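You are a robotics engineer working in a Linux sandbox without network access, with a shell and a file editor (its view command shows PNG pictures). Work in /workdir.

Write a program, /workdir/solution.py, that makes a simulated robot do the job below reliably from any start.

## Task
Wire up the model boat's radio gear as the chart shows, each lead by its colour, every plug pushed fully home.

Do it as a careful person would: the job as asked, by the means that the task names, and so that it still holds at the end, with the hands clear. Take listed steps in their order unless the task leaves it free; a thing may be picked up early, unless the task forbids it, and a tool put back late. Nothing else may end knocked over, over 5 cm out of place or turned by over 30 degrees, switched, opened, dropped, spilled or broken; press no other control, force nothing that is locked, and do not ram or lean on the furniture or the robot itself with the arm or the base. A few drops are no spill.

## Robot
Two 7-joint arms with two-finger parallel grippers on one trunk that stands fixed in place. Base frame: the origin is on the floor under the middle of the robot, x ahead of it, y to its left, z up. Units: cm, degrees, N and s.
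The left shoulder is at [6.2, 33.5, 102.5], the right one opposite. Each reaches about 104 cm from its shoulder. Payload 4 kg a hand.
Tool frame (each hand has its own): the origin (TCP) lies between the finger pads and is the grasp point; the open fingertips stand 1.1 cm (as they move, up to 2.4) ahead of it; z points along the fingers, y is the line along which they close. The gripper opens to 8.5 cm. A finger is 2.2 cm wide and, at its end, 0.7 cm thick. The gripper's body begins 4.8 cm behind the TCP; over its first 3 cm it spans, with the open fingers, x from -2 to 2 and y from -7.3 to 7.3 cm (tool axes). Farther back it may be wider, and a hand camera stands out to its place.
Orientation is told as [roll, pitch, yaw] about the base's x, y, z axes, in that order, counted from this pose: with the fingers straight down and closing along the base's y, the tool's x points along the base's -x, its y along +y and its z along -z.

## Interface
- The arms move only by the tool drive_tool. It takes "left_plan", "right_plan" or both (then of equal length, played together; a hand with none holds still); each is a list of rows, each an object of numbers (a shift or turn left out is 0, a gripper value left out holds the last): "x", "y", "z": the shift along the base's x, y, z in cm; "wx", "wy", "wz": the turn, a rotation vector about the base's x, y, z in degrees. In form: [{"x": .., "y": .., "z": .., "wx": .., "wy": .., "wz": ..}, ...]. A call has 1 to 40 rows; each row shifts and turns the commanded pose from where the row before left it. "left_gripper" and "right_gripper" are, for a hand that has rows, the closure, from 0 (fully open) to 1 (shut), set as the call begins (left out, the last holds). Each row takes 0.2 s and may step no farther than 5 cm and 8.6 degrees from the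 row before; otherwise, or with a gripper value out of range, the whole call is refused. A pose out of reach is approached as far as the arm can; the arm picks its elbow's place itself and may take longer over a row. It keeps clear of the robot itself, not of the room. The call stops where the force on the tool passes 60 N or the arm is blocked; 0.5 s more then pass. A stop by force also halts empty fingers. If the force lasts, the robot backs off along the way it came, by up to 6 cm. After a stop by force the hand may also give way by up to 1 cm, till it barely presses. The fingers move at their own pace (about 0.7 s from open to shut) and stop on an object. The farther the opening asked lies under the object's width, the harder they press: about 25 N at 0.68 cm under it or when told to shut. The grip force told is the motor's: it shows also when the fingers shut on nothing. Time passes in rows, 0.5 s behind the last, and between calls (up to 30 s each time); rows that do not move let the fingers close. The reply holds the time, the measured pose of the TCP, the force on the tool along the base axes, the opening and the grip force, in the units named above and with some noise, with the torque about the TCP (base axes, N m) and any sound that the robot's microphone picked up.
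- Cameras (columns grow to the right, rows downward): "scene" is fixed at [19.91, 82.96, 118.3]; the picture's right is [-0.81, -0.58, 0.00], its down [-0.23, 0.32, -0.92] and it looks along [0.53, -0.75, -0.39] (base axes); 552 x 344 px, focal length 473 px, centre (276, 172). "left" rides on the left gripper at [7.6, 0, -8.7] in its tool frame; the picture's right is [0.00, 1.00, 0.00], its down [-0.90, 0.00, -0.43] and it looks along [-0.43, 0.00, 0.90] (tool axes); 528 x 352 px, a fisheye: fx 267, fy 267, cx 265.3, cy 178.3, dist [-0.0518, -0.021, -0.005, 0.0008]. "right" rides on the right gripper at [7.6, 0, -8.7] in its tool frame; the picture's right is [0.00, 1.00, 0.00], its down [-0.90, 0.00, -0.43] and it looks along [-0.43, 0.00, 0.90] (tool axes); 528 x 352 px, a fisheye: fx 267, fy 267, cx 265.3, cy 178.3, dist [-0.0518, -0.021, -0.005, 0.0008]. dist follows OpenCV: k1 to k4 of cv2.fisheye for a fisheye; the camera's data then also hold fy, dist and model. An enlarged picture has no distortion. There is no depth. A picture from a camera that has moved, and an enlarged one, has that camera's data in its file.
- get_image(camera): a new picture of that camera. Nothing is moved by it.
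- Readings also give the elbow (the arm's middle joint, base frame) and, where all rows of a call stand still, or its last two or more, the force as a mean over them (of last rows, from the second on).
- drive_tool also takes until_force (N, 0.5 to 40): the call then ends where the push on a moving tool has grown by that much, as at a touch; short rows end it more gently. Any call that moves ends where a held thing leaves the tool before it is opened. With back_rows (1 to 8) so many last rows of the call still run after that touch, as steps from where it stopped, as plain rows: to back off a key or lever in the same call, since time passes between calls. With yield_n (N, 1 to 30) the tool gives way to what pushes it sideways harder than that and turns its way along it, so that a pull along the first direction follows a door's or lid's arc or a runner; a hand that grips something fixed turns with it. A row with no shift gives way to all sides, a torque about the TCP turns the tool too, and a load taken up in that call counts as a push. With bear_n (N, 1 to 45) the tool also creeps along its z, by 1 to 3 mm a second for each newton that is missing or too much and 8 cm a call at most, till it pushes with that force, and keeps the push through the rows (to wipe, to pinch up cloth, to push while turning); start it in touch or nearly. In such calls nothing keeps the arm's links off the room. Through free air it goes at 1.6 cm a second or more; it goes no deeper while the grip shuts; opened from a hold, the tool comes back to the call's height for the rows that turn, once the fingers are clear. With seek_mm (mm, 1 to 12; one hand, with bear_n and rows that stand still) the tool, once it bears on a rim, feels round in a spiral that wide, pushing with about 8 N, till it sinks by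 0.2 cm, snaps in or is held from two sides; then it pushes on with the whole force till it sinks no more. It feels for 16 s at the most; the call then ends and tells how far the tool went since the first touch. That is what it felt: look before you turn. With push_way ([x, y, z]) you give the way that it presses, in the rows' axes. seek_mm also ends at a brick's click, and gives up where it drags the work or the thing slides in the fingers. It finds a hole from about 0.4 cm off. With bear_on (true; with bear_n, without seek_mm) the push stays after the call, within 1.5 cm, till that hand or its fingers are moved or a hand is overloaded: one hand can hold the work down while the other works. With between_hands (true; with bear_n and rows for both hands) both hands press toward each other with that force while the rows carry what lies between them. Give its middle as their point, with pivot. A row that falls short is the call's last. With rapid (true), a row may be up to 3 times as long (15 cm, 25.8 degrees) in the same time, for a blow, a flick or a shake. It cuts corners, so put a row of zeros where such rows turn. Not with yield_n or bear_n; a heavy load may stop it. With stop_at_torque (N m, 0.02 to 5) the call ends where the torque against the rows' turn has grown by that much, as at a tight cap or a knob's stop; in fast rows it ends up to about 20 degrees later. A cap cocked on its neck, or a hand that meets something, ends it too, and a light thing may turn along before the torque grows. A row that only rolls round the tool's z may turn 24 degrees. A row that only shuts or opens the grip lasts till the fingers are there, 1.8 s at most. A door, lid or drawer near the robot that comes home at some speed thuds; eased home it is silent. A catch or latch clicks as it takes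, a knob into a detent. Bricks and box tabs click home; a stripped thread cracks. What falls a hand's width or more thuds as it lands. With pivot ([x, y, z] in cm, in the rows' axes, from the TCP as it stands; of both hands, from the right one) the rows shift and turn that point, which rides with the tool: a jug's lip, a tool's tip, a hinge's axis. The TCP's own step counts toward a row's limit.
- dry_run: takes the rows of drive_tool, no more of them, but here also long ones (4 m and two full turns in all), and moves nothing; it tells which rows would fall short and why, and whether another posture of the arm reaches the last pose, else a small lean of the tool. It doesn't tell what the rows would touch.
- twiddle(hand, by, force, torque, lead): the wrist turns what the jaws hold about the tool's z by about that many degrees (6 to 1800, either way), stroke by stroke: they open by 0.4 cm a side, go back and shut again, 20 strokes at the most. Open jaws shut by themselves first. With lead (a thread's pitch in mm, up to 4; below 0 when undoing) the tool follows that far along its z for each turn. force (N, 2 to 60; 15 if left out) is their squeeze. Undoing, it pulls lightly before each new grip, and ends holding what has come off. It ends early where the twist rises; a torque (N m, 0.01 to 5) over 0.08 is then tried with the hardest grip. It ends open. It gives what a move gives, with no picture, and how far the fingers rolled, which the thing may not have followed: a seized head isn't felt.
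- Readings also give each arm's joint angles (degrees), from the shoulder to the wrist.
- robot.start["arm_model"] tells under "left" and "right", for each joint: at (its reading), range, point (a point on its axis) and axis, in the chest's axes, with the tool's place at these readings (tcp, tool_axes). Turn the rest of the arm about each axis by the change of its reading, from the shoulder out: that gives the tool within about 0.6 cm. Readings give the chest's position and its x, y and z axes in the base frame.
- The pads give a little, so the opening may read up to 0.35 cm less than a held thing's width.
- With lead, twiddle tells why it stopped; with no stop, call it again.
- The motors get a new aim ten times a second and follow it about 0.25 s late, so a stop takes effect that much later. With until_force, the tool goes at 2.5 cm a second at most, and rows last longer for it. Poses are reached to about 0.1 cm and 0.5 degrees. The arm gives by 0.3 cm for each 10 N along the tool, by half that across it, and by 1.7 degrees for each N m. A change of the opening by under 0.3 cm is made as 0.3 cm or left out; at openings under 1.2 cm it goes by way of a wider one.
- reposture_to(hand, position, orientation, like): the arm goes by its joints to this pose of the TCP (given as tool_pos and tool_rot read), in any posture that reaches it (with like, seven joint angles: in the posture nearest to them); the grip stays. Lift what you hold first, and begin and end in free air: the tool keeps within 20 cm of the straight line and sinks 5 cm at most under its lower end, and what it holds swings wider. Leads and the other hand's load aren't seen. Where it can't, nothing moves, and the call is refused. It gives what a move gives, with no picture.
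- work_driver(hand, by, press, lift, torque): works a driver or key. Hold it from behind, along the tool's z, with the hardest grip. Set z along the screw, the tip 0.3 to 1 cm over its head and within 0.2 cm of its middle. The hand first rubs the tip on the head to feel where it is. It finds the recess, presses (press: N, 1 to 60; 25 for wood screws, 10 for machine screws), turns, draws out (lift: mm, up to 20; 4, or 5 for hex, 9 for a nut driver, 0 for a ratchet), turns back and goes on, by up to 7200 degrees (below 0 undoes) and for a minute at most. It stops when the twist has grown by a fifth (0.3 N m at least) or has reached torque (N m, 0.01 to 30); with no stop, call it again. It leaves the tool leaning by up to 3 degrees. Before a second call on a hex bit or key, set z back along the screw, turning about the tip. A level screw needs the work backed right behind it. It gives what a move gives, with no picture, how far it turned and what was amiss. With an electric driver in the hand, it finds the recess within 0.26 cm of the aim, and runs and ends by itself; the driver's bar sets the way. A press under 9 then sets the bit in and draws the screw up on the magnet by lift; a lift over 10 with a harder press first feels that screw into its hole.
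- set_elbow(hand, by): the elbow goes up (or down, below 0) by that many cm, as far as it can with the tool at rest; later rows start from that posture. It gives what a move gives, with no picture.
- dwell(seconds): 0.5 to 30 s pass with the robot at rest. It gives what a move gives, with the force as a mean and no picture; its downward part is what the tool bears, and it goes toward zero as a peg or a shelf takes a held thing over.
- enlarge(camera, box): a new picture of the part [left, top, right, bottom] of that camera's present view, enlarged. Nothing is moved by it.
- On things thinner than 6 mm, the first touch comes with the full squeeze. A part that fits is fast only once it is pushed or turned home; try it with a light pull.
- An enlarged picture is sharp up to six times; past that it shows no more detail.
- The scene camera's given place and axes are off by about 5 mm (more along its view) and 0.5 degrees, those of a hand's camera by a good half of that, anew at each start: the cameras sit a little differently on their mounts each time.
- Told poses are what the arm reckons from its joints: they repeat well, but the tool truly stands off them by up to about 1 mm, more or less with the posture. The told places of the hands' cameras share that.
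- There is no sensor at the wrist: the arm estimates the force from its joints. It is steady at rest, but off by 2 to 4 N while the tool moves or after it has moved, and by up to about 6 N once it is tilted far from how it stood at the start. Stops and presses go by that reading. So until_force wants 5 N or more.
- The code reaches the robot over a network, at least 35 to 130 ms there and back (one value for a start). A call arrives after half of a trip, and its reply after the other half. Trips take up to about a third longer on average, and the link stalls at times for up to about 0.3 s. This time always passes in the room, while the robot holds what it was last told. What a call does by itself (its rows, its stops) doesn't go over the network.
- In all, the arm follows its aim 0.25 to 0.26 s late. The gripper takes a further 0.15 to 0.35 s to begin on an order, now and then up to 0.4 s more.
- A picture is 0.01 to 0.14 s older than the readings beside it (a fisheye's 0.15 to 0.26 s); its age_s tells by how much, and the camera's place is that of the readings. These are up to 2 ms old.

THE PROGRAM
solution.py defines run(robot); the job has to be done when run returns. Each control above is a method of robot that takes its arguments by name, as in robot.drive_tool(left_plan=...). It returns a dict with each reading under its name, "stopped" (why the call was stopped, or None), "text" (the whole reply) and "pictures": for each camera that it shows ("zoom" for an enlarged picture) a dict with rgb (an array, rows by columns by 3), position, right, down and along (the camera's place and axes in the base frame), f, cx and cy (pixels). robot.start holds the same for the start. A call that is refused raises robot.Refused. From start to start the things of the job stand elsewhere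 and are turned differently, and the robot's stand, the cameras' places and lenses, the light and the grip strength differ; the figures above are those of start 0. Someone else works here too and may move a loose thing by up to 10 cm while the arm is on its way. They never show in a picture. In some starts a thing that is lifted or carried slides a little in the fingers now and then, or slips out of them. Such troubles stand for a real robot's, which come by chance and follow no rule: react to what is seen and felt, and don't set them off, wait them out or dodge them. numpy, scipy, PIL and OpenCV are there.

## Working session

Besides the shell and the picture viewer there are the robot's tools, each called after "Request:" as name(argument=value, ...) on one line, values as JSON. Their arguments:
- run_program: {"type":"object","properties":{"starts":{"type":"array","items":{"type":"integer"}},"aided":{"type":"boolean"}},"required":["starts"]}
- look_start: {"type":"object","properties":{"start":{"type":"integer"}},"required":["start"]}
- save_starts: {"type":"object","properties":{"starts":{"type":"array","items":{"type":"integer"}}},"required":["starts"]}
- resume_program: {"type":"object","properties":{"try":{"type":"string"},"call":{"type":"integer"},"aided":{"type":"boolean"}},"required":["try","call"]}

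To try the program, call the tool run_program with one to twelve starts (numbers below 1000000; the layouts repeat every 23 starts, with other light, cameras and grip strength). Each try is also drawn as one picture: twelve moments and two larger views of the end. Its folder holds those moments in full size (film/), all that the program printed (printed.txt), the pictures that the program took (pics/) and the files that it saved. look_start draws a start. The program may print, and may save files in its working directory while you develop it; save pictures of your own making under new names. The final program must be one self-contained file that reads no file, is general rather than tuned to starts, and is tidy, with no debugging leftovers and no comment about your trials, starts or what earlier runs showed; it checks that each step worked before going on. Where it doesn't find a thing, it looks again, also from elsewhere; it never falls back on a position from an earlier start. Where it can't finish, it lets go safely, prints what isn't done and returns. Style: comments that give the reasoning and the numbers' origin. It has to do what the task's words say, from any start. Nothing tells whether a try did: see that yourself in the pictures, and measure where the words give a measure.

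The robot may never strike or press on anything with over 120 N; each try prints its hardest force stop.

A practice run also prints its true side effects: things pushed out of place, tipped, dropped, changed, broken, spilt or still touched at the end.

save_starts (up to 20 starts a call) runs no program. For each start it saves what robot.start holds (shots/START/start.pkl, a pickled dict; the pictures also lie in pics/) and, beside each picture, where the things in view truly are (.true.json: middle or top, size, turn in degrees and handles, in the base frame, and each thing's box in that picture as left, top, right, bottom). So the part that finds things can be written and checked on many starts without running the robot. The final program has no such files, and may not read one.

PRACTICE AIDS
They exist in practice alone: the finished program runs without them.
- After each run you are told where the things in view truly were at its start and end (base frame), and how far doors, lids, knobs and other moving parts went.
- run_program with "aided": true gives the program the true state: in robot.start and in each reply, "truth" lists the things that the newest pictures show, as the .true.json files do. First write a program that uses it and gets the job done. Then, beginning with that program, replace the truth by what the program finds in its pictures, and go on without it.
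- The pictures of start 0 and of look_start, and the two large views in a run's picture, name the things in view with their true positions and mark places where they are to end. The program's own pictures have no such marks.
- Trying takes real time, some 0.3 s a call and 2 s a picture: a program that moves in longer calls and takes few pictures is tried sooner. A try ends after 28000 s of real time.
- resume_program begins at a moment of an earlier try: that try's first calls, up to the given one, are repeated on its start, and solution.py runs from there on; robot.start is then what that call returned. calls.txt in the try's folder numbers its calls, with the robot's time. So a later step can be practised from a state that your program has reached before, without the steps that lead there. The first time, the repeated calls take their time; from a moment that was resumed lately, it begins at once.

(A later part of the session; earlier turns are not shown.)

```bash
cd /workdir; cat src/f_job.py
```

```text
# ---------------------------------------------------------------- the job

class Job:
    def __init__(self, robot):
        self.arms = Arms(robot)
        self.board = self.planner = None
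        self.hand = None     # the hand that is out over the table; the other waits at its side
        self.filled = set()  # sockets with their plug in
        self.last_seen = {}  # colour: where its loose plugs were
        self.views = []      # of the latest look
        self.chance = np.random.default_rng(0)  # so that a second attempt differs from the first

    # ------------------------------------------------------------ looking

    def get_bearings(self):
        """Find the board, and calibrate both hand cameras on its sockets."""
        arms = self.arms
        arms.move({h: [(np.array([52.0, 26.0 * SIDE[h], 104.0]), arms.yaw[h], 0.0)] for h in HANDS}, gap=8.5)
        for hand in HANDS:
            arms.settle_posture(hand)
        board = find_board([View(arms.call("get_image", camera="scene")["pictures"]["scene"])] + [arms.picture(h) for h in HANDS])
        if board is None:
            raise Setback("the board is not in sight")
        # Turning the hand tells the camera's sideways errors from the board's place; leaning it, the others.
        shots, turn = [], {h: np.sign(arms.yaw[h]) for h in HANDS}
        for yaw, lean, y in ((150, 0, 24), (90, 0, 22), (30, 0, 20), (-70, -8, 20), (-70, 38, 16), (0, 30, 16), (40, 35, 20)):
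            arms.move({h: [looking_at(board.to_base([0, y * SIDE[h], 4]), 24, yaw * turn[h], lean)] for h in HANDS})
            shots += [(h, arms.picture(h, WIDE_BOX)) for h in HANDS]
        self.board, arms.mounts, counts = calibrate(shots, board)
        note("views", counts)  #DBG
        if min(counts.values()) < 3:
            raise Setback("the sockets do not show well enough")
        arms.move({h: [looking_at(self.board.to_base([17, 30 * SIDE[h], 0]), 36, 0, 26)] for h in HANDS})
        arms.gains = {h: table_gain(arms.picture(h, WIDE_BOX), self.board) for h in HANDS}
        self.planner = Planner(arms, self.board, self.filled)
        keep("cal", dict(board=self.board.pose, mounts=arms.mounts, gains=arms.gains))  #DBG

    def bring_out(self, hand):
        if hand != self.hand:
            self.park([h for h in HANDS if h != hand])
            self.hand = hand

    def park(self, hands):
        arms = self.arms
        arms.move({h: [raised(arms.pose(h), max(0.0, self.board.table + 24 - arms.tcp(h)[2])),
                       (np.array([50.0, 52.0 * SIDE[h], self.board.table + 30]), 0.0, 10.0)] for h in hands})

    def hand_for(self, spot):
        """Bring out a hand that can look at `spot`."""
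        if self.hand is None or spot[1] * SIDE[self.hand] < -6:
            self.bring_out("left" if spot[1] > 0 else "right")
        return self.hand

    def picture_from(self, spot, half, offset, height):
        """A picture of `spot` from this high over it, shifted by `offset` (outward, leftward)."""
        arms, hand = self.arms, self.hand_for(spot)
        yaw = 0.6 * arms.outward(hand, spot)
        eye = spot + offset[0] * heading(yaw) + offset[1] * heading(yaw + 90) + height * UP
        arms.move({hand: [looking_at(eye, 0.0, yaw, 20.0)]}, gap=8.5)
        arms.settle_posture(hand)
        return arms.picture_of(hand, spot, half)

    def look(self, spot, half):
        """The loose plugs within `half` of `spot`, from three views some 35 degrees apart."""
        board = self.board
        spot = np.r_[spot[:2], board.table + 1.0]
        self.views = [self.picture_from(spot, half, offset, 26.0 + 0.4 * half) for offset in ((-10, 0), (2, 9), (2, -9))]
        plugs = []
        for colour, sockets in CHART.items():
            loose = sum(s not in self.filled for s in sockets)
            found = [p for p in (find_plugs(colour, self.views, board, spot, half) if loose else [])
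                     if all(np.linalg.norm(p.at - board.socket(s) - BARREL_HALF * UP) > 1.5 for s in self.filled)]
            if found: note("  ", colour, *[f"{p.score:.2f}{(p.pose - [0, 0, board.table, 0, 0]).round(1)}" for p in found[:3]])  #DBG
            found = [settle(p, board) for p in found if p.score > PLUG_SURE
                     or (p.score > PLUG_LIKELY and len(trace_cord(p, self.views, board, 6.0)) > 7)][:loose]
            if len(found) == loose > 0 or (found and colour not in self.last_seen):
                self.last_seen[colour] = np.mean([p.at for p in found], axis=0)
            plugs += found
        self.planner.loose = plugs
        keep("look", dict(hand=self.hand, spot=spot, half=half))  #DBG
        return plugs

    def cords(self, spot, half, heights, but=None):
        """Where cords run in the latest views, as a tree of places (x, y)."""
        return cKDTree(np.concatenate([cord_points(c, self.views, spot, half, heights) for c in CHART if c != but]))

    def study(self, colour, spot):
        """The loose plugs of a colour at `spot`, from views that have them near the middle."""
        for _ in range(2):
            plugs = [p for p in self.look(spot, 11.0) if p.colour == colour]
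            central = [p for p in plugs if np.linalg.norm((p.at - spot)[:2]) < 7.0]
            if central or not plugs:
                return central
            spot = plugs[0].at
        return []

    def search(self, colour):
        """The loose plugs of a colour: looked for where they were, then wherever the cord's length allows."""
        board, anchor = self.board, self.anchor(colour)
        plugs = self.study(colour, self.last_seen[colour]) if colour in self.last_seen else []
        middle = np.mean([SOCKETS[s][0] for s in CHART[colour]]) if anchor is None else board.to_board(anchor)[1]
        spots = [(14, 0), (13, 20), (13, -20), (0, 0), (0, 19), (0, -19)] + [(14, 42), (14, -42), (14, 64), (14, -64)] * (anchor is None)
        for x, y in spots:
            if not plugs and abs(middle + y) < 58:
                rough = [p.at for p in self.look(board.to_base([x, np.clip(middle + y, -46, 46), 0]), 19.0) if p.colour == colour]
                plugs = rough and self.study(colour, np.mean(rough, axis=0) if np.ptp(rough, axis=0).max() < 9 else rough[0])
        return plugs

    def anchor(self, colour):
        """The tail of this lead's plug that is already in, or None."""
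        return next((self.board.socket(s) + (BARREL_HALF + RELIEF_END) * UP for s in CHART[colour] if s in self.filled), None)

    # ------------------------------------------------------------ one plug

    def connect(self, colour, tidiness):
        """Take one loose plug of this lead to one of its empty sockets, or else to a better place.

        `tidiness` is the share of cord under the fingertips up to which a plug is taken as it lies.
        """
        arms, planner, board = self.arms, self.planner, self.board
        plugs = self.search(colour)
        if not plugs:
            return self.fetch_unseen(colour)
        options = []
        for plug in plugs:
            crossed = clutter(plug, self.cords(plug.at, 3.5, plug.at[2] + np.arange(-0.45, 2.1, 0.4)))
            for hand in HANDS:
                cost, hold = planner.best_hold(hand, plug)
                note("  option", hand, plug.pose, hold and (hold.tilt, hold.at), round(cost, 1), "clutter", round(crossed, 2))  #DBG
                for socket in CHART[colour]:
                    across = abs(board.socket(socket)[1] - arms.shoulder[hand][1])
                    if hold is not None and crossed <= tidiness and socket not in self.filled:
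                        # The nearer socket first: the other plug is then dragged least.
                        options.append((cost + 60 * crossed + 0.1 * across + 30 * (across > WIDEST_REACH)
                                        + 0.4 * np.linalg.norm(plug.at - board.socket(socket)), hand, plug, hold, socket, across))
        if not options:
            return self.fetch(plugs[0], trace_cord(plugs[0], self.views, board, 12.0))
        _, hand, plug, hold, socket, across = min(options, key=lambda option: option[0])
        if across > WIDEST_REACH or not LEAST_TILT <= hold.tilt <= GOOD_TILT[1]:
            return self.bring_nearer(hand, plug, hold)
        note("CONNECT", colour, socket, hand, plug.pose, hold.tilt, truth_of(colour))  #DBG
        self.bring_out(hand)
        held = self.pick_up(plug, hold)
        try:
            self.deliver(colour, held, socket)
        except Setback as setback:
            note("  trouble:", setback)  #DBG
            if self.holding():
                self.rise()
                self.lay_down(plug, hold)
            raise
        # The stiff cord has drawn the other plug toward the board.
        for other in plugs:
            if other is not plug:
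                self.last_seen[colour] = board.to_base([12.0, board.to_board(other.at)[1], 0.0])

    def deliver(self, colour, hold, socket):
        """Bring the held plug upright and plug it in."""
        planner, board, hand = self.planner, self.board, self.hand
        anchor, y = self.anchor(colour), SOCKETS[socket][0]
        if anchor is not None:  # turn it toward the other end, where the cord has most slack
            y += 0.3 * (board.to_board(anchor)[1] - y)
        start = self.arms.pose(hand)
        turning = board.to_base([9.0, y, CARRY_HEIGHT])
        self.carry(colour, raised(start, 2.0), (np.r_[(0.8 * start[0] + 0.2 * turning)[:2], turning[2]], *start[1:]))
        upright, misses = False, 0
        for _ in range(7):
            if not hold.is_firm() or not LEAST_TILT - 6 < hold.tilt < GOOD_TILT[1] or misses == 3:
                break
            if hold.tilt < GOOD_TILT[0]:
                tip, yaw, lean = planner.wall(hand, colour, hold, y)
                note("  wall", board.to_board(tip), round(yaw), lean)  #DBG
                high = hold.on_tip(colour, np.r_[(tip + 1.2 * heading(yaw))[:2], board.table + CARRY_HEIGHT - 2.5], yaw, lean)
                self.swing(colour, hold, turning, high, upright)
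                hold = self.swivel(colour, hold, tip, yaw, lean)
                self.carry(colour, high)
            else:
                yaw = planner.socket_yaw(hand, socket, hold)
                self.swing(colour, hold, turning, hold.pose(board.to_base([3.0, SOCKETS[socket][0], CARRY_HEIGHT]), yaw, UPRIGHT), upright)
                hold = self.check_hold(colour, hold)
                if hold.is_firm() and GOOD_TILT[0] - 1 < hold.tilt < GOOD_TILT[1] + 3:
                    if self.plug_in(colour, hold, socket, yaw):
                        return
                    misses += 1
            upright = True
        raise Setback(f"the {colour} plug does not go into {socket}")

    def holding(self):
        return abs(self.arms.gap(self.hand) - 2 * BARREL_RADIUS) < 0.2

    def carry(self, colour, *poses, step=2.0, **options):
        self.arms.go(self.hand, *poses, step=step, **options)
        if not self.holding():
            raise Setback(f"the {colour} plug slipped out")

    def lower(self, pose, beyond=0.3):
        """Go down to `pose` or a little beyond, till something is touched; returns how far above it that was."""
        arms, hand = self.arms, self.hand
        path = [raised(pose, 0.4)] * bool(arms.tcp(hand)[2] > pose[0][2] + 0.5) + [raised(pose, -beyond)]
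        if arms.move({hand: path}, step=0.25, until_force=TOUCH):
            arms.step(hand, [0.05 * UP])
        return arms.tcp(hand)[2] - pose[0][2]

    def hover(self, pose, **options):
        """Come down from above to 3.5 cm short of a grasp."""
        arms, ahead = self.arms, drawn_back(pose, 3.5)
        high = max(2.0, self.board.table + CARRY_HEIGHT + 4 - ahead[0][2])
        arms.go(self.hand, raised(ahead, high + 3), raised(ahead, high - 5 * (high > 7)), **options)
        arms.go(self.hand, ahead, step=0.5, until_force=BUMP)

    def pick_up(self, plug, hold):
        """Grasp a plug that lies about and lift it; returns how it lies in the fingers."""
        arms, planner, hand = self.arms, self.planner, self.hand
        beside = Hold(hold.at * [1, 0, 1] + [0, np.clip(hold.at[1], -0.45, 0.45), 0], hold.tilt)
        self.hover(planner.grasp(hand, plug, beside), gap=APPROACH_GAP)
        # One view does not tell the height, so that is kept.
        seen = fit_plug(plug, [arms.picture(hand, CLOSE_BOX)], [0.4, 0.4, 0.0, 6.0, 0.0])
        note("  close", round(seen.score, 2), seen.pose - plug.pose)  #DBG
        if seen.score < PLUG_SEEN:
            raise Setback(f"the {plug.colour} plug is not where it was")
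        pose = planner.grasp(hand, seen, beside)
        arms.go(hand, drawn_back(pose, 1.8), step=0.5, until_force=BUMP)
        above = self.lower(pose)
        if abs(hold.at[1]) > 0.5 and above < 1.5:
            pose = planner.grasp(hand, seen, hold)
            arms.move({hand: [raised(pose, max(above, 0.0) + 0.05)]}, step=0.25, until_force=BUMP)
            above = self.lower(pose)
        note("  touch", round(above, 2))  #DBG
        if above > 0.4:
            raise Setback("something is in the fingers' way")
        arms.grip(hand, 0.0)
        if not self.holding():
            raise Setback("the fingers did not close on the barrel")
        # Up to 1 mm is the error of the table's height; more is something under a fingertip.
        hold = Hold.of(Plug(plug.colour, seen.pose + [0, 0, np.clip(above, -0.1, 0.1), 0, 0]), arms.pose(hand))
        planner.loose = [p for p in planner.loose if np.linalg.norm(p.at - plug.at) > 1.0]
        self.carry(plug.colour, raised(arms.pose(hand), 3.0), step=0.5, until_force=BUMP)
        return self.check_hold(plug.colour, hold)

    def check_hold(self, colour, hold):
        pose = self.arms.pose(self.hand)
        seen, score = find_hold(colour, hold, pose, self.arms.picture(self.hand, HAND_BOX))
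        note("  hold", round(score, 2), hold.at, round(hold.tilt, 1), "=>", seen.at, round(seen.tilt, 1), truth_hold(colour, pose))  #DBG
        keep("hold", dict(colour=colour, hand=self.hand, at=hold.at, tilt=hold.tilt, pose=pose))  #DBG
        return seen if score > 0.55 else hold

    def swing(self, colour, hold, turning, pose, leaning):
        """Swing the hand forward at `turning`, unless it is already leaning, and go on to `pose`.

        The wrist goes through its stretched position on the way.  It does so without flipping
        if the hand swings in the arm's own plane, with the elbow up.
        """
        arms, hand = self.arms, self.hand
        outward = arms.outward(hand, turning)
        for _ in range(3):
            if not leaning:
                self.carry(colour, hold.pose(turning, outward, 8 + hold.tilt))
                arms.settle_posture(hand)
                arms.call("set_elbow", hand=hand, by=30)
            if arms.pose(hand)[2] < 55:
                arms.move({hand: [hold.pose(turning - 2 * heading(outward), outward, 60 + hold.tilt)]}, step=2.0)
            arms.move({hand: [pose]}, step=2.0)
            if not self.holding():
                raise Setback(f"the {colour} plug slipped out")
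            if arms.is_at(hand, pose) and abs(arms.pose(hand)[2] - pose[2]) < 3 and abs(arms.joints(hand)[4]) < 110:
                return
            note("  flipped", arms.joints(hand))  #DBG
            leaning = False
        raise Setback(f"the {hand} wrist does not come round")

    def swivel(self, colour, hold, tip, yaw, lean):
        """Set the pin against a module's back and push on till the plug has turned in the pads to a good tilt."""
        arms, hand, board, ahead = self.arms, self.hand, self.board, heading(yaw)
        self.carry(colour, *[hold.on_tip(colour, tip + off * ahead, yaw, lean) for off in (1.2, 0.5)], step=0.5, until_force=BUMP)
        aim, start, rest = hold.swivelled(BEST_TILT), arms.pose(hand), arms.force(hand)

        def still_to_go():
            return board.to_board(aim.tip(colour, arms.pose(hand)))[0] - MODULE_X[1] - 0.12  # less the tip's own radius

        # The hand rises as the plug stands up.  It takes about 18 N, by which the arm gives.
        slope = ((hold.tip(colour, start) - aim.tip(colour, start))[2] + 0.25) / (still_to_go() + 18 * GIVE)
        pushed = 0.0
        while still_to_go() > 0.06 and pushed < 5 and np.linalg.norm(arms.force(hand) - rest) < 34 and self.holding():
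            push = np.clip(0.8 * still_to_go() + 0.08, 0.15, 0.7)
            arms.step(hand, [push / 3 * (slope * UP - ahead)] * 3)
            pushed += push
        note("  swivel", round(pushed, 2), round(still_to_go(), 2), arms.force(hand) - rest)  #DBG
        arms.step(hand, [0.6 * ahead + 0.1 * UP] * 4 + [()])
        return self.check_hold(colour, aim)

    def plug_in(self, colour, hold, socket, yaw):
        """Put the upright plug into the socket, push it home and let go.  False: missed, and still held."""
        arms, hand, power, lean = self.arms, self.hand, colour in POWER_LEADS, UPRIGHT - hold.tilt
        top = self.board.socket(socket)
        self.carry(colour, hold.on_tip(colour, top + 4.5 * UP, yaw, lean))
        self.carry(colour, hold.on_tip(colour, top + 1.0 * UP, yaw, lean), step=0.5, until_force=BUMP)
        # Hole and plug are measured by the same camera, so its own error drops out.
        hole = find_hole(arms.picture(hand, HAND_BOX), top, HOLE_RADIUS[power], 0.45)
        note("  hole", None if hole is None else hole - top, "F", arms.force(hand))  #DBG
        hole = top if hole is None else hole
        arms.heard.discard("snap")
        self.lower(hold.on_tip(colour, hole, yaw, lean), PIN_LENGTH[power])
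        off = hold.tip(colour, arms.pose(hand)) - hole
        note("  first", off, truth_hold(colour, arms.pose(hand)))  #DBG
        if -0.4 < off[2] < 0.25:  # on the rim
            arms.step(hand, [()] * 3, bear_n=10, seek_mm=4, push_way=[0, 0, -1])
            off = hold.tip(colour, arms.pose(hand)) - hole
            note("  seek", off, round(arms.pose(hand)[2] + hold.tilt, 1), arms.heard, truth_hold(colour, arms.pose(hand)))  #DBG
        # A hole found far from where it was seen means that the plug stands askew, and would jam.
        if "snap" not in arms.heard and (off[2] > -0.3 or np.linalg.norm(off[:2]) > 0.42):
            arms.step(hand, [0.4 * UP] * 6)
            self.carry(colour, raised(arms.pose(hand), 4.0))
            return False
        # The tilt is known to 3 degrees or so, and a plug that is off by as much jams: try to both sides.
        for pitch in (UPRIGHT, UPRIGHT - 3.5, UPRIGHT + 3.5):
            if "snap" not in arms.heard:
                pose = arms.pose(hand)
                turn = np.r_[0, 0, 0, np.clip(pitch - hold.tilt - pose[2], -8, 8) / 3 * arms.axes(hand)[:, 1]]
                arms.step(hand, [turn] * 3 + [()] * 3, bear_n=GRIP_PUSH, push_way=[0, 0, -1],
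                          pivot=[float(v) for v in hold.tip(colour, pose) - pose[0]])
                note("  push", arms.heard, hold.tip(colour, arms.pose(hand)) - hole, round(arms.pose(hand)[2] + hold.tilt, 1), truth_hold(colour, arms.pose(hand)))  #DBG
        self.let_go()
        try:
            home = "snap" in arms.heard or self.press_home(socket, yaw, hole + off * [0.5, 0.5, 0] - hold.at[1] * arms.axes(hand)[:, 1])
        finally:
            self.rise()
        if not home:
            self.last_seen[colour] = top
            raise Setback(f"the plug in {socket} is not home")
        self.filled.add(socket)
        return True

    def let_go(self):
        """Open the fingers round an upright plug and draw them away from it."""
        arms, hand = self.arms, self.hand
        arms.step(hand, [0.5 * GIVE * max(0.0, arms.force(hand)[2] - 4) * UP] * 2)
        arms.grip(hand, APPROACH_GAP)
        arms.step(hand, [0.15 * UP - 0.6 * heading(arms.pose(hand)[1])] * 6 + [()] * 2)

    def press_home(self, socket, yaw, hole):
        """Push a plug that stands in its socket home by the barrel's shoulder, which needs no friction.

        The fingers close round the strain relief, and circle a little while they push, lest they hold it askew.
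        """
        arms, hand = self.arms, self.hand
        circle = np.diff([0.2 * np.sin(np.radians(a / 3)) * heading(a) for a in np.arange(0.0, 541, 45)], axis=0)
        for _ in range(3):
            proud = find_seat(LEAD_OF[socket], self.board.socket(socket), arms.picture(hand, CLOSE_BOX))
            if proud is None or proud < 0.15:
                return proud is not None
            pose = Hold([-PAD_HALF - 0.3, 0, FINGERTIP - 0.35], 6.0).pose(hole + (proud + 2 * BARREL_HALF) * UP, yaw, 90.0)
            arms.go(hand, drawn_back(pose, 3.0), pose, gap=APPROACH_GAP, step=0.5, until_force=BUMP)
            arms.grip(hand, 0.0)
            arms.heard.discard("snap")
            for rows in ([()] * 6, circle):
                if "snap" not in arms.heard and arms.gap(hand) > 0.4:
                    arms.step(hand, rows, bear_n=SHOULDER_PUSH, push_way=[0, 0, -1])
                    note("  shoulder", arms.heard, arms.tcp(hand) - pose[0], round(arms.pose(hand)[2], 1))  #DBG
            self.let_go()
            if "snap" in arms.heard:
                return True
        return False

    # ------------------------------------------------------------ plugs that lie badly

    def lay_down(self, laid, hold):
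        """Carry the held plug to where it is to lie, lower it till it or a fingertip touches, and let go."""
        arms, pose = self.arms, self.planner.grasp(self.hand, laid, hold)
        self.hover(pose)
        self.lower(pose, 0.5)
        arms.grip(self.hand, APPROACH_GAP)
        self.last_seen[laid.colour] = laid.at
        self.rise()

    def free_place(self, plug, fits):
        """Look at the table behind the board, and choose a place there for this plug."""
        board, anchor = self.board, self.anchor(plug.colour)
        y = board.to_board(plug.at if anchor is None else (plug.at + anchor) / 2)[1]
        middle = board.to_base([14.0, y, 0.0])
        self.look(middle, 19.0)
        cords = self.cords(middle, 19.0, board.table + np.arange(0.2, 4.0, 0.6), None if anchor is None else plug.colour)
        return self.planner.open_place(plug, anchor, cords, fits)

    def bring_nearer(self, hand, plug, hold):
        """Take a plug as best it can be taken, and lay it down where it can be taken well."""
        planner, arms = self.planner, self.arms

        def fits(laid):
            pose = planner.grasp(hand, laid, hold)
            return planner.reaches(hand, pose) and planner.room(pose, plug) > 0.4

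        laid = self.free_place(plug, fits)
        note("NEARER", plug.colour, hand, plug.pose, hold.tilt, "to", laid.pose)  #DBG
        self.bring_out(hand)
        held = self.pick_up(plug, hold)
        self.carry(plug.colour, raised(arms.pose(hand), 8.0))
        self.lay_down(laid, held)

    def fetch_unseen(self, colour):
        """Find a plug that does not show by following its cord from the plugged-in end."""
        anchor = self.anchor(colour)
        if anchor is None:
            raise Setback(f"no {colour} plug is to be seen")
        self.look(anchor + 4 * self.board.axes[:, 0], 26.0)
        path = trace_cord(Plug(colour, [*(anchor - RELIEF_END * UP), 0.0, 90.0]), self.views, self.board, CORD_LENGTH - 2)[::-1]
        note("UNSEEN", colour, len(path), path[0])  #DBG
        unseen = CORD_LENGTH - TRACE_STEP * len(path)
        if unseen > 11:
            raise Setback(f"the loose {colour} plug is not to be seen")
        way = unit(path[3] - path[0])
        self.fetch(Plug(colour, [*(path[0] - (unseen + RELIEF_END) * way), bearing(way), 0.0]), path[:int((14 - unseen) / TRACE_STEP)])

    def fetch(self, plug, path):
        """Bring a plug that the fingers cannot get at into the open by its cord, which runs along `path`."""
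        arms, planner, board = self.arms, self.planner, self.board
        note("FETCH", plug.colour, plug.pose, len(path))  #DBG
        keep("trace", dict(path=path, plug=plug.pose, colour=plug.colour, hand=self.hand))  #DBG
        options = []
        for k in range(2, len(path) - 1):
            at = np.r_[path[k, :2], max(path[k, 2], board.floor(path[k] + 0.3 * UP) + 0.15)]
            others = self.cords(at, 3.0, at[2] + np.arange(-1.0, 3.0, 0.5), plug.colour)
            for hand in HANDS:
                for turn in (0, 180):
                    piece = Plug(plug.colour, [*at, bearing(path[k + 1] - path[k - 1]) + turn, 0.0])
                    cost, hold = planner.best_hold(hand, piece, {0: 0, -10: 1, 10: 1, -20: 3, 20: 3}, (0.0, -0.7, 0.7))
                    if hold is not None and hold.at[2] < FINGERTIP - 0.08:
                        cost += 0.4 * k + 40 * clutter(piece, others, True) + 5 * hold.at[2] + 0.1 * abs(at[1] - arms.shoulder[hand][1])
                        options.append((cost + 0.03 * abs(wrap(piece.yaw - arms.outward(hand, at))) + 4 * self.chance.random(), hand, piece, hold, turn))
        if not options:
            raise Setback(f"the {plug.colour} plug cannot be reached")
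        _, hand, piece, hold, turn = min(options, key=lambda option: option[0])
        span, start = np.linalg.norm(plug.at - piece.at), planner.grasp(hand, piece, hold)

        def end_for(laid):
            yaw = start[1] + wrap(laid.yaw + turn - start[1])
            return Hold(hold.at, 0.0).pose(laid.at - span * laid.pin + (0.5 + 0.2 * span) * UP, yaw, 0.0)

        def fits(laid):
            end = end_for(laid)
            return (abs(end[1] - arms.outward(hand, end[0])) < YAW_RANGE and arms.stretch(hand, end) < ARM_LENGTH + 3
                    and planner.room(end, plug) > 0.5)

        laid = self.free_place(plug, fits)
        note("  pinch", hand, piece.pose, hold.tilt, hold.at, "to", laid.pose)  #DBG
        self.bring_out(hand)
        self.hover(start, gap=APPROACH_GAP)
        arms.picture(hand, CLOSE_BOX)  #DBG
        self.lower(start, 0.2)
        arms.grip(hand, 0.0)
        if not 0.1 < arms.gap(hand) < 0.7:
            raise Setback("the fingers did not close on the cord")
        # A plug that is on or before the board has to be lifted over the modules.
        behind = board.to_board(plug.at)[0] > FIXTURES[len(MODULES)][1]
        end, height = end_for(laid), max(start[0][2] + 2, board.table + (5.0 + 0.4 * span if behind else 11.0 + 0.6 * span))
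        self.last_seen[plug.colour] = laid.at
        arms.go(hand, raised(start, height - start[0][2]), raised(end, height - end[0][2]), end, step=0.5, until_force=BUMP)
        arms.grip(hand, APPROACH_GAP)
        self.rise()

    def rise(self):
        """From anywhere low, up into free air with the fingers down."""
        arms, hand = self.arms, self.hand
        at, yaw, lean = arms.pose(hand)
        high = np.r_[at[:2], max(at[2], self.board.table + 22)]
        outward = arms.outward(hand, at)
        if lean < 56:
            arms.move({hand: [drawn_back((at, yaw, lean), 3.0), (high, yaw, lean), (high, yaw, min(lean, 12.0))]})
        else:
            arms.move({hand: [(at + 3 * UP - heading(yaw), yaw, lean - 10), (at + 8 * UP + heading(outward), outward, 55.0),
                              (high + 4 * heading(outward), outward, 12.0)]}, step=2.0)
        if arms.tcp(hand)[2] > self.board.table + 18 and arms.pose(hand)[2] < 30:
            arms.settle_posture(hand)

    def recover(self):
        """After a setback: let go, and get clear."""
        if self.hand is not None and self.arms.tcp(self.hand)[2] < self.board.table + 21:
            self.arms.grip(self.hand, APPROACH_GAP)
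            self.rise()


def settle(plug, board):
    """A plug that seems to lie on what is under it within the measuring error does so exactly."""
    tilt = np.radians(abs(plug.pitch) if abs(plug.pitch) > 5 else 0.0)
    length = BARREL_HALF + PIN_LENGTH[plug.colour in POWER_LEADS]
    rest = board.floor(plug.at + 0.5 * UP) + max(BARREL_RADIUS * np.cos(tilt) + BARREL_HALF * np.sin(tilt), length * np.sin(tilt))
    pose = [*plug.at[:2], rest if plug.at[2] < rest + 0.25 else plug.at[2], plug.yaw, plug.pitch if tilt else 0.0]
    return Plug(plug.colour, pose, plug.score)
```

```bash
cd /workdir; cat src/b_view.py src/c_plugs.py
```

```text
# ---------------------------------------------------------------- pictures

class View:
    """A picture and its camera.  `mount` corrects the told place: shift and turn in camera axes."""

    def __init__(self, picture, mount=np.zeros(6)):
        self.rgb = np.asarray(picture["rgb"])
        self.told_at = np.array(picture["position"], float)
        axes = np.array([picture["right"], picture["down"], picture["along"]], float).T
        self.told_axes = Rotation.from_matrix(axes).as_matrix()
        self.focal = np.array([picture["f"], picture.get("fy", picture["f"])], float)
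        self.middle = np.array([picture["cx"], picture["cy"]], float)
        self.fisheye = np.array(picture["dist"]) if picture.get("model") == "fisheye" else None
        self.maps, self.gain = {}, np.ones(3, np.float32)
        self.set_mount(mount)

    def set_mount(self, mount):
        self.at = self.told_at + self.told_axes @ mount[:3]
        self.axes = self.told_axes @ Rotation.from_rotvec(mount[3:], degrees=True).as_matrix()

    def project(self, points):
        q = (np.asarray(points, float) - self.at) @ self.axes
        if self.fisheye is None:
            return q[..., :2] / np.maximum(q[..., 2:], 1e-3) * self.focal + self.middle
        off = np.maximum(np.linalg.norm(q[..., :2], axis=-1, keepdims=True), 1e-9)
        angle = np.minimum(np.arctan2(off, q[..., 2:]), 1.4)
        bent = angle * np.polyval(np.r_[self.fisheye[::-1], 1.0], angle ** 2)
        return q[..., :2] / off * bent * self.focal + self.middle

    def sees(self, points, margin=3):
        pixel = self.project(points)
        return ((pixel > margin) & (pixel < np.array(self.rgb.shape[1::-1]) - margin)).all(-1)

    def sample(self, image, points):
        """Values of `image` at a 2-D array of points in space (pixel centres lie at +0.5)."""
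        pixel = (self.project(points) - 0.5).astype(np.float32)
        return cv2.remap(image, pixel, None, cv2.INTER_LINEAR, borderMode=cv2.BORDER_REPLICATE)

    def slide(self, point, height):
        """Move a point along its line of sight to this height."""
        way = point - self.at
        return self.at + way * (height - self.at[2]) / way[..., 2:]


def level_grid(middle, half, step):
    """Square grid of points round `middle`: first index along x, second along y."""
    d = np.arange(-round(half / step), round(half / step) + 1) * step
    return middle + np.stack(np.broadcast_arrays(d[:, None], d[None, :], 0.0), -1)


def find_hole(view, near, radius, within):
    """Middle of the socket nearest to the look of one, on the level of `near`; None if unsure.

    A socket is a dark disc in a thin bright ring.  That step from dark to bright survives
    shadow, the black module and most glare, so it is all that is asked for.
    """
    step = 0.02
    if not view.sees(near, 12):
        return None
    grid = level_grid(near, within + 0.5, step)
    grey = np.log(view.rgb.astype(np.float32).mean(2) + 12.0)
    patch = cv2.GaussianBlur(view.sample(grey, grid), (0, 0), 1.0)
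    rays = heading(np.arange(0.0, 360.0, 11.25))[:, :2]
    n, edge = len(patch), int(0.5 / step)

    def shifted(offset):
        i, j = np.rint(offset / step).astype(int) + edge
        return patch[i:i + n - 2 * edge, j:j + n - 2 * edge]

    rise = np.stack([shifted(r * (radius + 0.025)) - shifted(r * (radius - 0.07)) for r in rays])
    score = np.minimum(rise, 0.25).mean(0) + np.minimum(np.percentile(rise, 25, axis=0), 0.25)
    middle = np.array(np.unravel_index(score.argmax(), score.shape), float) + edge
    # Fit a circle to the steepest rise on each ray, twice, leaving out hidden parts.
    along = np.arange(radius - 0.14, radius + 0.1, 0.005) / step
    for _ in range(2):
        at = (middle + rays[:, None] * along[None, :, None]).astype(np.float32)
        slope = np.diff(cv2.remap(patch, at[..., 1], at[..., 0], cv2.INTER_CUBIC), axis=1)
        slope = cv2.GaussianBlur(slope, (9, 1), 2.0)
        found = (along[slope.argmax(1)] + along[1:][slope.argmax(1)]) / 2
        design, good = np.c_[rays, np.ones(len(rays))], slope.max(1) > 0.003
        for limit in (0.06, 0.035, 0.025):
            if good.sum() < 20:
                return None
            fit = np.linalg.lstsq(design[good], found[good], rcond=None)[0]
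            good = (np.abs(design @ fit - found) < limit / step) & (slope.max(1) > 0.003)
        middle += fit[:2]
    if good.sum() < 22 or abs(fit[2] * step - radius + 0.02) > 0.055:
        return None
    return grid[0, 0] + np.r_[middle * step, 0.0]


class Board:
    """Where the board stands: its origin and its turn about the vertical."""

    def __init__(self, pose):
        self.pose = np.array(pose, float)
        self.origin, self.yaw, self.table = self.pose[:3], self.pose[3], self.pose[2]
        self.axes = Rotation.from_euler("z", self.yaw, degrees=True).as_matrix()

    def to_base(self, points):
        return np.asarray(points, float) @ self.axes.T + self.origin

    def to_board(self, points):
        return (points - self.origin) @ self.axes

    def socket(self, name):
        return self.to_base([0.0, *SOCKETS[name]])

    def open_to_plugs(self, points):
        """Is this on the table, within a lead's length of the board and short of the chart?"""
        x, y, _ = np.moveaxis(self.to_board(points), -1, 0)
        return (x > -11) & (x < np.where(np.abs(y) < CHART_HALF, CHART_FOOT, 33)) & (np.abs(y) < 60)

    def floor(self, point):
        """The height of what is under a point."""
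        x, y, z = self.to_board(point)
        return self.table + max([0.0] + [top for x0, x1, y0, y1, top in FIXTURES if x0 < x < x1 and y0 < y < y1 and top < z])

    def off_chart(self, points):
        x, y, z = np.moveaxis(self.to_board(points), -1, 0)
        return np.maximum((z - CHART_SLOPE * (x - CHART_FOOT)) / np.hypot(1.0, CHART_SLOPE), np.abs(y) - CHART_HALF)

    def clearance(self, points, boxes=()):
        """How far points are from the fixtures, the chart and any further boxes (not the table)."""
        x, y, z = np.moveaxis(self.to_board(points), -1, 0)
        gaps = [self.off_chart(points)]
        for x0, x1, y0, y1, top in [*FIXTURES, *boxes]:
            out = np.stack([np.maximum(x0 - x, x - x1), np.maximum(y0 - y, y - y1), z - top])
            gaps.append(np.linalg.norm(np.maximum(out, 0), axis=0) + np.minimum(out.max(0), 0))
        return np.min(gaps, axis=0)


def find_board(views):
    """Rough pose of the board from the five coloured module tops; None if they are not seen."""
    tops = [(x, y + f * half, top, hue) for y, half, top, hue in MODULES if hue is not None
            for x in np.linspace(MODULE_X[0] + 0.4, MODULE_X[1] - 0.4, 4) for f in np.linspace(-0.9, 0.9, 4)]
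    tops = np.array(tops)
    colours = [cv2.cvtColor(v.rgb.astype(np.float32) / 255, cv2.COLOR_RGB2HSV) for v in views]

    def share_seen(poses):
        points = (poses[:, None, :3] + heading(poses[:, 3])[:, None] * tops[:, :1]
                  + heading(poses[:, 3] + 90)[:, None] * tops[:, 1:2] + UP * tops[:, 2:3])
        hits = []
        for view, hsv in zip(views, colours):
            pixel = (view.project(points) - 0.5).astype(np.float32)
            h, s, v = cv2.split(cv2.remap(hsv, pixel, None, cv2.INTER_NEAREST))
            hits.append((np.abs(wrap(h - tops[:, 3])) < 14) & (s > 0.5) & (v > 0.15))
        return np.mean(hits, (0, 2))

    # Anywhere before the robot, at the height of a table, about square to the robot.
    poses = lattice(np.arange(48, 76, 2.0), np.arange(-26, 27, 2.0), np.arange(68, 81, 3.0), np.arange(-12, 13, 4.0))
    for size in (1.0, 0.4, 0.2):
        best = poses[share_seen(poses).argmax()]
        d = np.arange(-3, 4) * size
        poses = best + lattice(d, d, d, d)
    share = share_seen(poses)
    return Board(poses[share > 0.97 * share.max()].mean(0)) if share.max() > 0.3 else None


def calibrate(shots, board):
    """Fit the board's pose and both cameras' mounts to the sockets seen in (hand, view) pairs.

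    The mounts are told to about 3 mm and 0.3 degrees only, which is more than a hole's radius.
    Returns the board, the mounts and, for each hand, the number of views that bear them out.
    """
    guess = np.r_[board.pose, np.zeros(12)]
    prior = np.r_[np.full(4, 2.0), np.tile([0.4, 0.4, 0.4, 0.4, 0.4, 0.4], 2)]

    def apply(x):
        for hand, view in shots:
            view.set_mount(x[4 + 6 * HANDS.index(hand):][:6])
        return Board(x[:4])

    def misses(x, seen):
        """How far each line of sight passes from its socket, in the picture's two directions."""
        placed = apply(x)
        return np.array([(v.project(placed.socket(name)) - pixel) / v.focal * depth
                         for _, v, name, pixel, depth in seen])

    x, seen = guess, []
    for within in (1.2, 0.5):
        board, seen = apply(x), []
        for hand, view in shots:
            for name in SOCKETS:
                hole = find_hole(view, board.socket(name), HOLE_RADIUS[LEAD_OF[name] in POWER_LEADS], within)
                if hole is not None:
                    seen.append((hand, view, name, view.project(hole), np.linalg.norm(hole - view.at)))
        if len(seen) < 8:
            return board, dict.fromkeys(HANDS, np.zeros(6)), dict.fromkeys(HANDS, 0)
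        # Told poses are good to about 1 mm, so that is the scale of an honest miss.
        x = least_squares(lambda x: np.r_[misses(x, seen).ravel() / 0.1, (x - guess) / prior], x, loss="soft_l1").x
    good = np.linalg.norm(misses(x, seen), axis=1) < 0.25
    note("calib", np.round(x, 2), len(seen), good.sum(), np.sqrt((misses(x, seen)[good] ** 2).mean()).round(3))  #DBG
    keep("calib", dict(x=x, seen=[(h, v.told_at, v.told_axes, v.focal, v.middle, n, p, d) for h, v, n, p, d in seen]))  #DBG
    counts = {h: len({id(s[1]) for s, ok in zip(seen, good) if ok and s[0] == h}) for h in HANDS}
    return apply(x), dict(zip(HANDS, x[4:].reshape(2, 6))), counts



# ---------------------------------------------------------------- finding plugs

class Plug:
    """A plug: the middle of its barrel, the bearing of its tail and how far the tail is raised."""

    def __init__(self, colour, pose, score=1.0):
        self.colour, self.score = colour, score
        self.pose = np.array(pose, float)
        self.at, self.yaw, self.pitch = self.pose[:3], self.pose[3], self.pose[4]
        self.pin = pin_way(self.pose)


def pin_way(poses):
    pitch = np.radians(poses[..., 4:])
    return -np.cos(pitch) * heading(poses[..., 3]) - np.sin(pitch) * UP


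def colour_map(view, colour):
    """A picture that is about 1 higher on a lead of this colour than beside it."""
    if colour not in view.maps:
        rgb = cv2.GaussianBlur(view.rgb.astype(np.float32), (0, 0), 0.7) * view.gain
        if colour == "white":  # white is told by being brighter than what is next to it, in light or shade
            view.maps[colour] = np.log(rgb.min(2) + 10.0) / 0.3
        else:
            hue, saturation, value = cv2.split(cv2.cvtColor(rgb, cv2.COLOR_RGB2HSV))
            middle, tolerance = HUES[colour]
            view.maps[colour] = (ramp(-np.abs(wrap(hue - middle)), -1.5 * tolerance, -tolerance)
                                 * ramp(saturation, 0.25, 0.6) * ramp(value, 10, 25)).astype(np.float32)
    return view.maps[colour]


def table_gain(view, board):
    """Channel gains that make the bare table grey, which takes out the camera's colour cast."""
    grid = level_grid(board.to_base([20.0, board.to_board(view.at)[1], 0.0]), 9.0, 0.3)
    rgb = view.sample(view.rgb, grid)[view.sees(grid)].astype(np.float32) + 1.0
    lit = rgb[rgb.sum(1) >= np.median(rgb.sum(1))]
    tint = np.median(lit / lit.mean(1, keepdims=True), axis=0)
    return np.clip(1.0 / tint, 0.85, 1.18).astype(np.float32)


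# A plug's outline.  Flanks: place along the axis, radius.  Rims: place, radius, and angles round
# the half of the rim that shows, without its middle, which the pin or the cord hides.
FLANKS = [(t, 0.64) for t in (-1.0, -0.5, 0.0, 0.5, 1.0)] + [(-1.7, 0.33), (-2.1, 0.28)]
RIMS = [(BARREL_HALF, 0.63, (30, 55, 125, 150)), (-BARREL_HALF, 0.6, (20, 40, 140, 160))]


def outline(poses, eye, flanks=FLANKS, rims=RIMS):
    """Points on the outline of plugs as seen from `eye`, and the outward direction at each."""
    middle, pin = poses[:, None, :3], pin_way(poses)[:, None]
    side = unit(np.cross(pin, middle - eye))
    along, radius = np.array(flanks).T[..., None]
    points = [middle + along * pin + sign * radius * side for sign in (-1, 1)]
    normals = [np.broadcast_to(sign * side, points[0].shape) for sign in (-1, 1)]
    for along, radius, angles in rims:
        end = middle + along * pin
        sight = unit(end - eye)
        squash = (sight * pin).sum(-1, keepdims=True)
        outward = np.sign(along) * unit(pin - squash * sight)
        turn = np.radians(angles)[:, None]
        points.append(end + radius * (np.cos(turn) * side + np.abs(squash) * np.sin(turn) * outward))
        normals.append(unit(np.abs(squash) * np.cos(turn) * side + np.sin(turn) * outward))
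    return np.concatenate(points, 1), np.concatenate(normals, 1)


def likeness(poses, colour, views, probes=(0.06, 0.14, 0.28)):
    """For each view and pose, how much of the outline has the colour inside and not outside."""
    scores = []
    for view in views:
        points, normals = outline(poses, view.at)
        image = colour_map(view, colour)
        steps = [view.sample(image, points - d * normals) - view.sample(image, points + d * normals) for d in probes]
        scores.append((np.clip(steps, -0.3, 1.0) * view.sees(points)).mean((0, 2)))
    return np.array(scores)


def climb(score, start, spread, rounds=9, count=160):
    """Maximise by drawing trials round the best ones so far (the cross-entropy method)."""
    chance = np.random.default_rng(0)
    best, shape = np.array(start, float), np.diag(np.square(spread)) + 1e-12 * np.eye(len(start))
    for _ in range(rounds):
        trials = best + chance.normal(size=(count, len(best))) @ np.linalg.cholesky(shape).T
        top = trials[np.argsort(-score(trials))[:count // 8]]
        shape = 0.3 * shape + 0.7 * (top - best).T @ (top - best) / len(top)
        best = top.mean(0)
    return best


def fit_plug(plug, views, spread):
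    """The pose near `plug` that suits the views best."""
    def score(poses):
        stray = ((poses - plug.pose) / np.maximum(spread, 1e-3)) ** 2
        return likeness(poses, plug.colour, views).mean(0) - 0.002 * stray.sum(1)

    pose = climb(score, plug.pose, spread)
    return Plug(plug.colour, pose, likeness(pose[None], plug.colour, views).mean())


def fullness(pose, colour, view):
    """Share of the barrel's inside that stands out from its surroundings; lettering has gaps."""
    image, pin = colour_map(view, colour), pin_way(pose)
    side = unit(np.cross(pin, pose[:3] - view.at))
    inside = pose[:3] + np.linspace(-1.2, 1.2, 17)[:, None, None] * pin + np.linspace(-0.4, 0.4, 7)[:, None] * side
    points, normals = outline(pose[None], view.at)
    inside, around = view.sample(image, inside), np.median(view.sample(image, points + 0.3 * normals))
    return np.mean(inside - around > 0.5 * max(np.percentile(inside, 75) - around, 0.3)) ** 2


def cord_sign(plug, views):
    """How clearly a cord leaves the tail, 3.4 cm from the middle, where a pin would have ended."""
    fan = np.repeat(plug.pose[None, None], 5, 0).repeat(25, 1)
    fan[..., 3] += np.linspace(-30, 30, 25)
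    fan[..., 4] += np.linspace(-8, 8, 5)[:, None]
    ridges = [v.sample(colour_map(v, plug.colour), plug.at - 3.4 * pin_way(fan)) for v in views]
    return np.mean([np.minimum(r.max(1) - np.median(r, axis=1), 1.0) for r in ridges])


def disc(radius):
    size = 2 * int(round(radius)) + 1
    return cv2.getStructuringElement(cv2.MORPH_ELLIPSE, (size, size))


def find_plugs(colour, views, board, spot, half):
    """All plugs of this colour within `half` of `spot` that two of the views agree on, the clearest first."""
    step, found = 0.12, []
    grid = level_grid(np.r_[spot[:2], board.table + BARREL_RADIUS], half + 3.0, step)
    for view in views:
        # Barrels are wider than cords and narrower than modules or the chart's fields.
        flat = view.sample(colour_map(view, colour), grid)
        blobs = cv2.morphologyEx(flat, cv2.MORPH_OPEN, disc(0.4 / step)) - cv2.morphologyEx(flat, cv2.MORPH_OPEN, disc(1.0 / step))
        blobs = cv2.GaussianBlur(np.minimum(blobs, 1.0) * view.sees(grid), (0, 0), 0.6 / step)
        peaks = (blobs == cv2.dilate(blobs, disc(1.2 / step))) & (blobs > 0.25) & board.open_to_plugs(grid)
        for peak in grid[peaks][np.argsort(-blobs[peaks])][:10]:
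            seeing = [v for v in views if v.sees(peak, 8)]
            if len(seeing) < 2 or any(np.linalg.norm(view.slide(p.at, peak[2]) - peak) < 1.3 for p in found):
                continue
            # One view gives the line of sight; the others tell how high on it the plug is.
            places = np.array([view.slide(peak, board.table + h) for h in np.arange(BARREL_RADIUS, 9.0, 0.55)])
            poses = np.array([[*at, yaw, pitch] for at in places[board.clearance(places) > 0.2]
                              for yaw in range(0, 360, 15) for pitch in (0, 35, 70)])
            if not len(poses):
                continue
            rough = likeness(poses, colour, seeing, (0.35,)).mean(0)
            if rough.max() < PLUG_SEEN:
                continue
            ends = [fit_plug(Plug(colour, pose), seeing, [0.3, 0.3, 0.4, 10, 12])
                    for pose in (poses[rough.argmax()], poses[rough.argmax()] * [1, 1, 1, 1, -1] + [0, 0, 0, 180, 0])]
            for end in ends:  # a plug is as sure as its second best view
                scores = likeness(end.pose[None], colour, seeing)[:, 0] * [fullness(end.pose, colour, v) for v in seeing]
                end.score = np.sort(scores)[-2] * (0.6 + 0.4 * cord_sign(end, seeing)) * (end.pitch > -45)
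            plug = max(ends, key=lambda p: p.score)
            if (plug.score > PLUG_SEEN and plug.at[2] > board.table and board.open_to_plugs(plug.at)
                    and board.clearance(plug.at) > 0.3 and all(np.linalg.norm(plug.at - p.at) > 1.1 for p in found)):
                found.append(plug)
    return sorted(found, key=lambda p: -p.score)


TRACE_STEP = 0.6


def streak_map(view, colour, spot):
    """Like colour_map, from 0 to 1, but only for what is under 2 cm wide at the distance of `spot`."""
    width = int(2.0 * view.focal[0] / ((spot - view.at) @ view.axes[:, 2])) | 1
    streaks = cv2.morphologyEx(colour_map(view, colour), cv2.MORPH_TOPHAT, np.ones((width, width), np.uint8))
    return ramp(streaks, 0.4, 1.2) if colour == "white" else streaks


def cord_points(colour, views, spot, half, heights):
    """Places (x, y) round `spot` where all views show this lead at one of these heights."""
    streaks = [cv2.dilate(streak_map(v, colour, spot), disc(2)) for v in views]
    points = [np.full((1, 2), 1e3)]
    for height in heights:
        grid = level_grid(np.r_[spot[:2], height], half, 0.15)
        seen = np.array([v.sees(grid) for v in views])
        shown = np.array([v.sample(s, grid) > 0.5 for v, s in zip(views, streaks)])
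        points.append(grid[(shown | ~seen).all(0) & (2 * seen.sum(0) > len(views))][:, :2])
    return np.concatenate(points)


def trace_cord(plug, views, board, length):
    """Points along the cord from a plug's tail on, as far as it shows within this length (a beam search)."""
    step, bends = TRACE_STEP, np.random.default_rng(0).normal(size=(60, 3)) * 0.25
    streaks = [cv2.GaussianBlur(streak_map(v, plug.colour, plug.at), (0, 0), 1.5) for v in views]
    paths, ways = (plug.at - RELIEF_END * plug.pin)[None, None], -plug.pin[None]
    totals, shown = np.zeros(1), np.ones((1, 1))
    for _ in range(int(length / step)):
        next_ways = unit(ways[:, None] + bends)
        ends = paths[:, -1:] + step * next_ways
        seen = np.mean([v.sample(s, ends) * v.sees(ends) for v, s in zip(views, streaks)], axis=0)
        buried = (ends[..., 2] < board.table - 0.1) | (board.clearance(ends) < -0.2)
        gains = totals[:, None] + seen - 0.8 * ((next_ways - ways[:, None]) ** 2).sum(-1) - buried
        i, j = np.unravel_index(np.argsort(-gains.ravel())[:80], gains.shape)
        paths, shown = np.concatenate([paths[i], ends[i, j, None]], 1), np.c_[shown[i], seen[i, j]]
        ways, totals = next_ways[i, j], gains[i, j]
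    lost = np.flatnonzero(np.convolve(shown[0], np.ones(3) / 3, "valid") < 0.4)
    return paths[0, :lost[0] + 1] if len(lost) else paths[0]


def edge_share(poses, colour, view, probes, with_pin):
    """Like likeness, for one close view.

    The glossy barrel and the pin mirror what is round them, so here any change of colour counts as well.
    """
    flanks = [(-2.2, 0.26), (-1.85, 0.31)]
    rims = [(BARREL_HALF, 0.63, (25, 40, 55, 70, 110, 125, 140, 155)), (-1.33, 0.61, (20, 35, 50, 130, 145, 160))]
    if with_pin:
        shoulder, tip = PIN_RIMS[colour in POWER_LEADS]
        flanks.append(shoulder)
        rims += [(*shoulder, (30, 50, 130, 150)), (*tip, (60, 80, 100, 120))]
    if "log" not in view.maps:
        view.maps["log"] = np.log(cv2.GaussianBlur(view.rgb.astype(np.float32), (0, 0), 1.2) + 15.0)
    points, normals = outline(poses, view.at, flanks, rims)
    steps = [view.sample(view.maps["log"], points - d * normals) - view.sample(view.maps["log"], points + d * normals) for d in probes]
    return 0.6 * np.tanh(np.linalg.norm(steps, axis=-1) / 0.35).mean((0, 2)) + 0.4 * likeness(poses, colour, [view], probes)[0]


def find_hold(colour, hold, pose, view):
    """How the plug really lies between the fingers, and how well that shows.

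    One camera cannot tell how deep the plug is in the fingers; that is taken from the grasp.
    """
    axes = tool_axes(*pose[1:])

    def in_tool(x):
        """x: slide along the plug, place across the jaws, depth, tilt (about the pads' middle)."""
        tilt = np.radians(x[:, 3:])
        pin = np.c_[-np.cos(tilt), 0 * tilt, np.sin(tilt)]
        return hold.pivot * [1, 0, 1] + (hold.ahead + x[:, :1]) * pin + np.c_[0 * tilt, x[:, 1:3]]

    def shown(x, probes):
        poses = np.c_[pose[0] + in_tool(x) @ axes.T, np.full(len(x), pose[1]), pose[2] + x[:, 3]]
        return edge_share(poses, colour, view, probes, True)

    def score(x, probes=(0.025, 0.06)):
        return shown(x, probes) - 0.004 * (((x - [0, 0, 0, hold.tilt]) / [0.6, 0.2, 0.05, 12]) ** 2).sum(1)

    trials = lattice(np.arange(-1.2, 1.21, 0.08), np.arange(-0.24, 0.25, 0.08), 0.0, hold.tilt + np.arange(-30, 31, 3.0))
    x = climb(score, trials[score(trials, (0.07,)).argmax()], [0.08, 0.04, 0.03, 3.0])
    at = in_tool(x[None])[0]
    return Hold(at - (at - CAMERA_AT) * x[2] / (at - CAMERA_AT)[2], x[3]), shown(x[None], (0.06,))[0]


def find_seat(colour, top, view):
    """How far a plug stands out of the socket at `top`; None if no such plug shows there."""
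    away = unit((top - view.at) * [1, 1, 0])
    across = np.cross(UP, away)

    def poses(x):
        """x: height, and shifts across and along the view, which stand for the camera's errors."""
        at = top + (BARREL_HALF + x[:, :1]) * UP + x[:, 1:2] * across + x[:, 2:] * away
        return np.c_[at, np.zeros(len(x)), np.full(len(x), 90.0)]

    def score(x, probes=(0.04, 0.08)):
        return edge_share(poses(x), colour, view, probes, False) - 0.004 * ((x / [0.8, 0.2, 0.03]) ** 2).sum(1)

    trials = lattice(np.arange(-0.4, 1.5, 0.06), np.arange(-0.3, 0.31, 0.06), 0.0)
    x = climb(score, trials[score(trials, (0.08,)).argmax()], [0.06, 0.04, 0.02], rounds=5)
    note("  seat", colour, x, score(x[None]), likeness(poses(x[None]), colour, [view])[0])  #DBG
    return x[0] if likeness(poses(x[None]), colour, [view])[0, 0] > 0.25 and score(x[None])[0] > 0.45 else None
```

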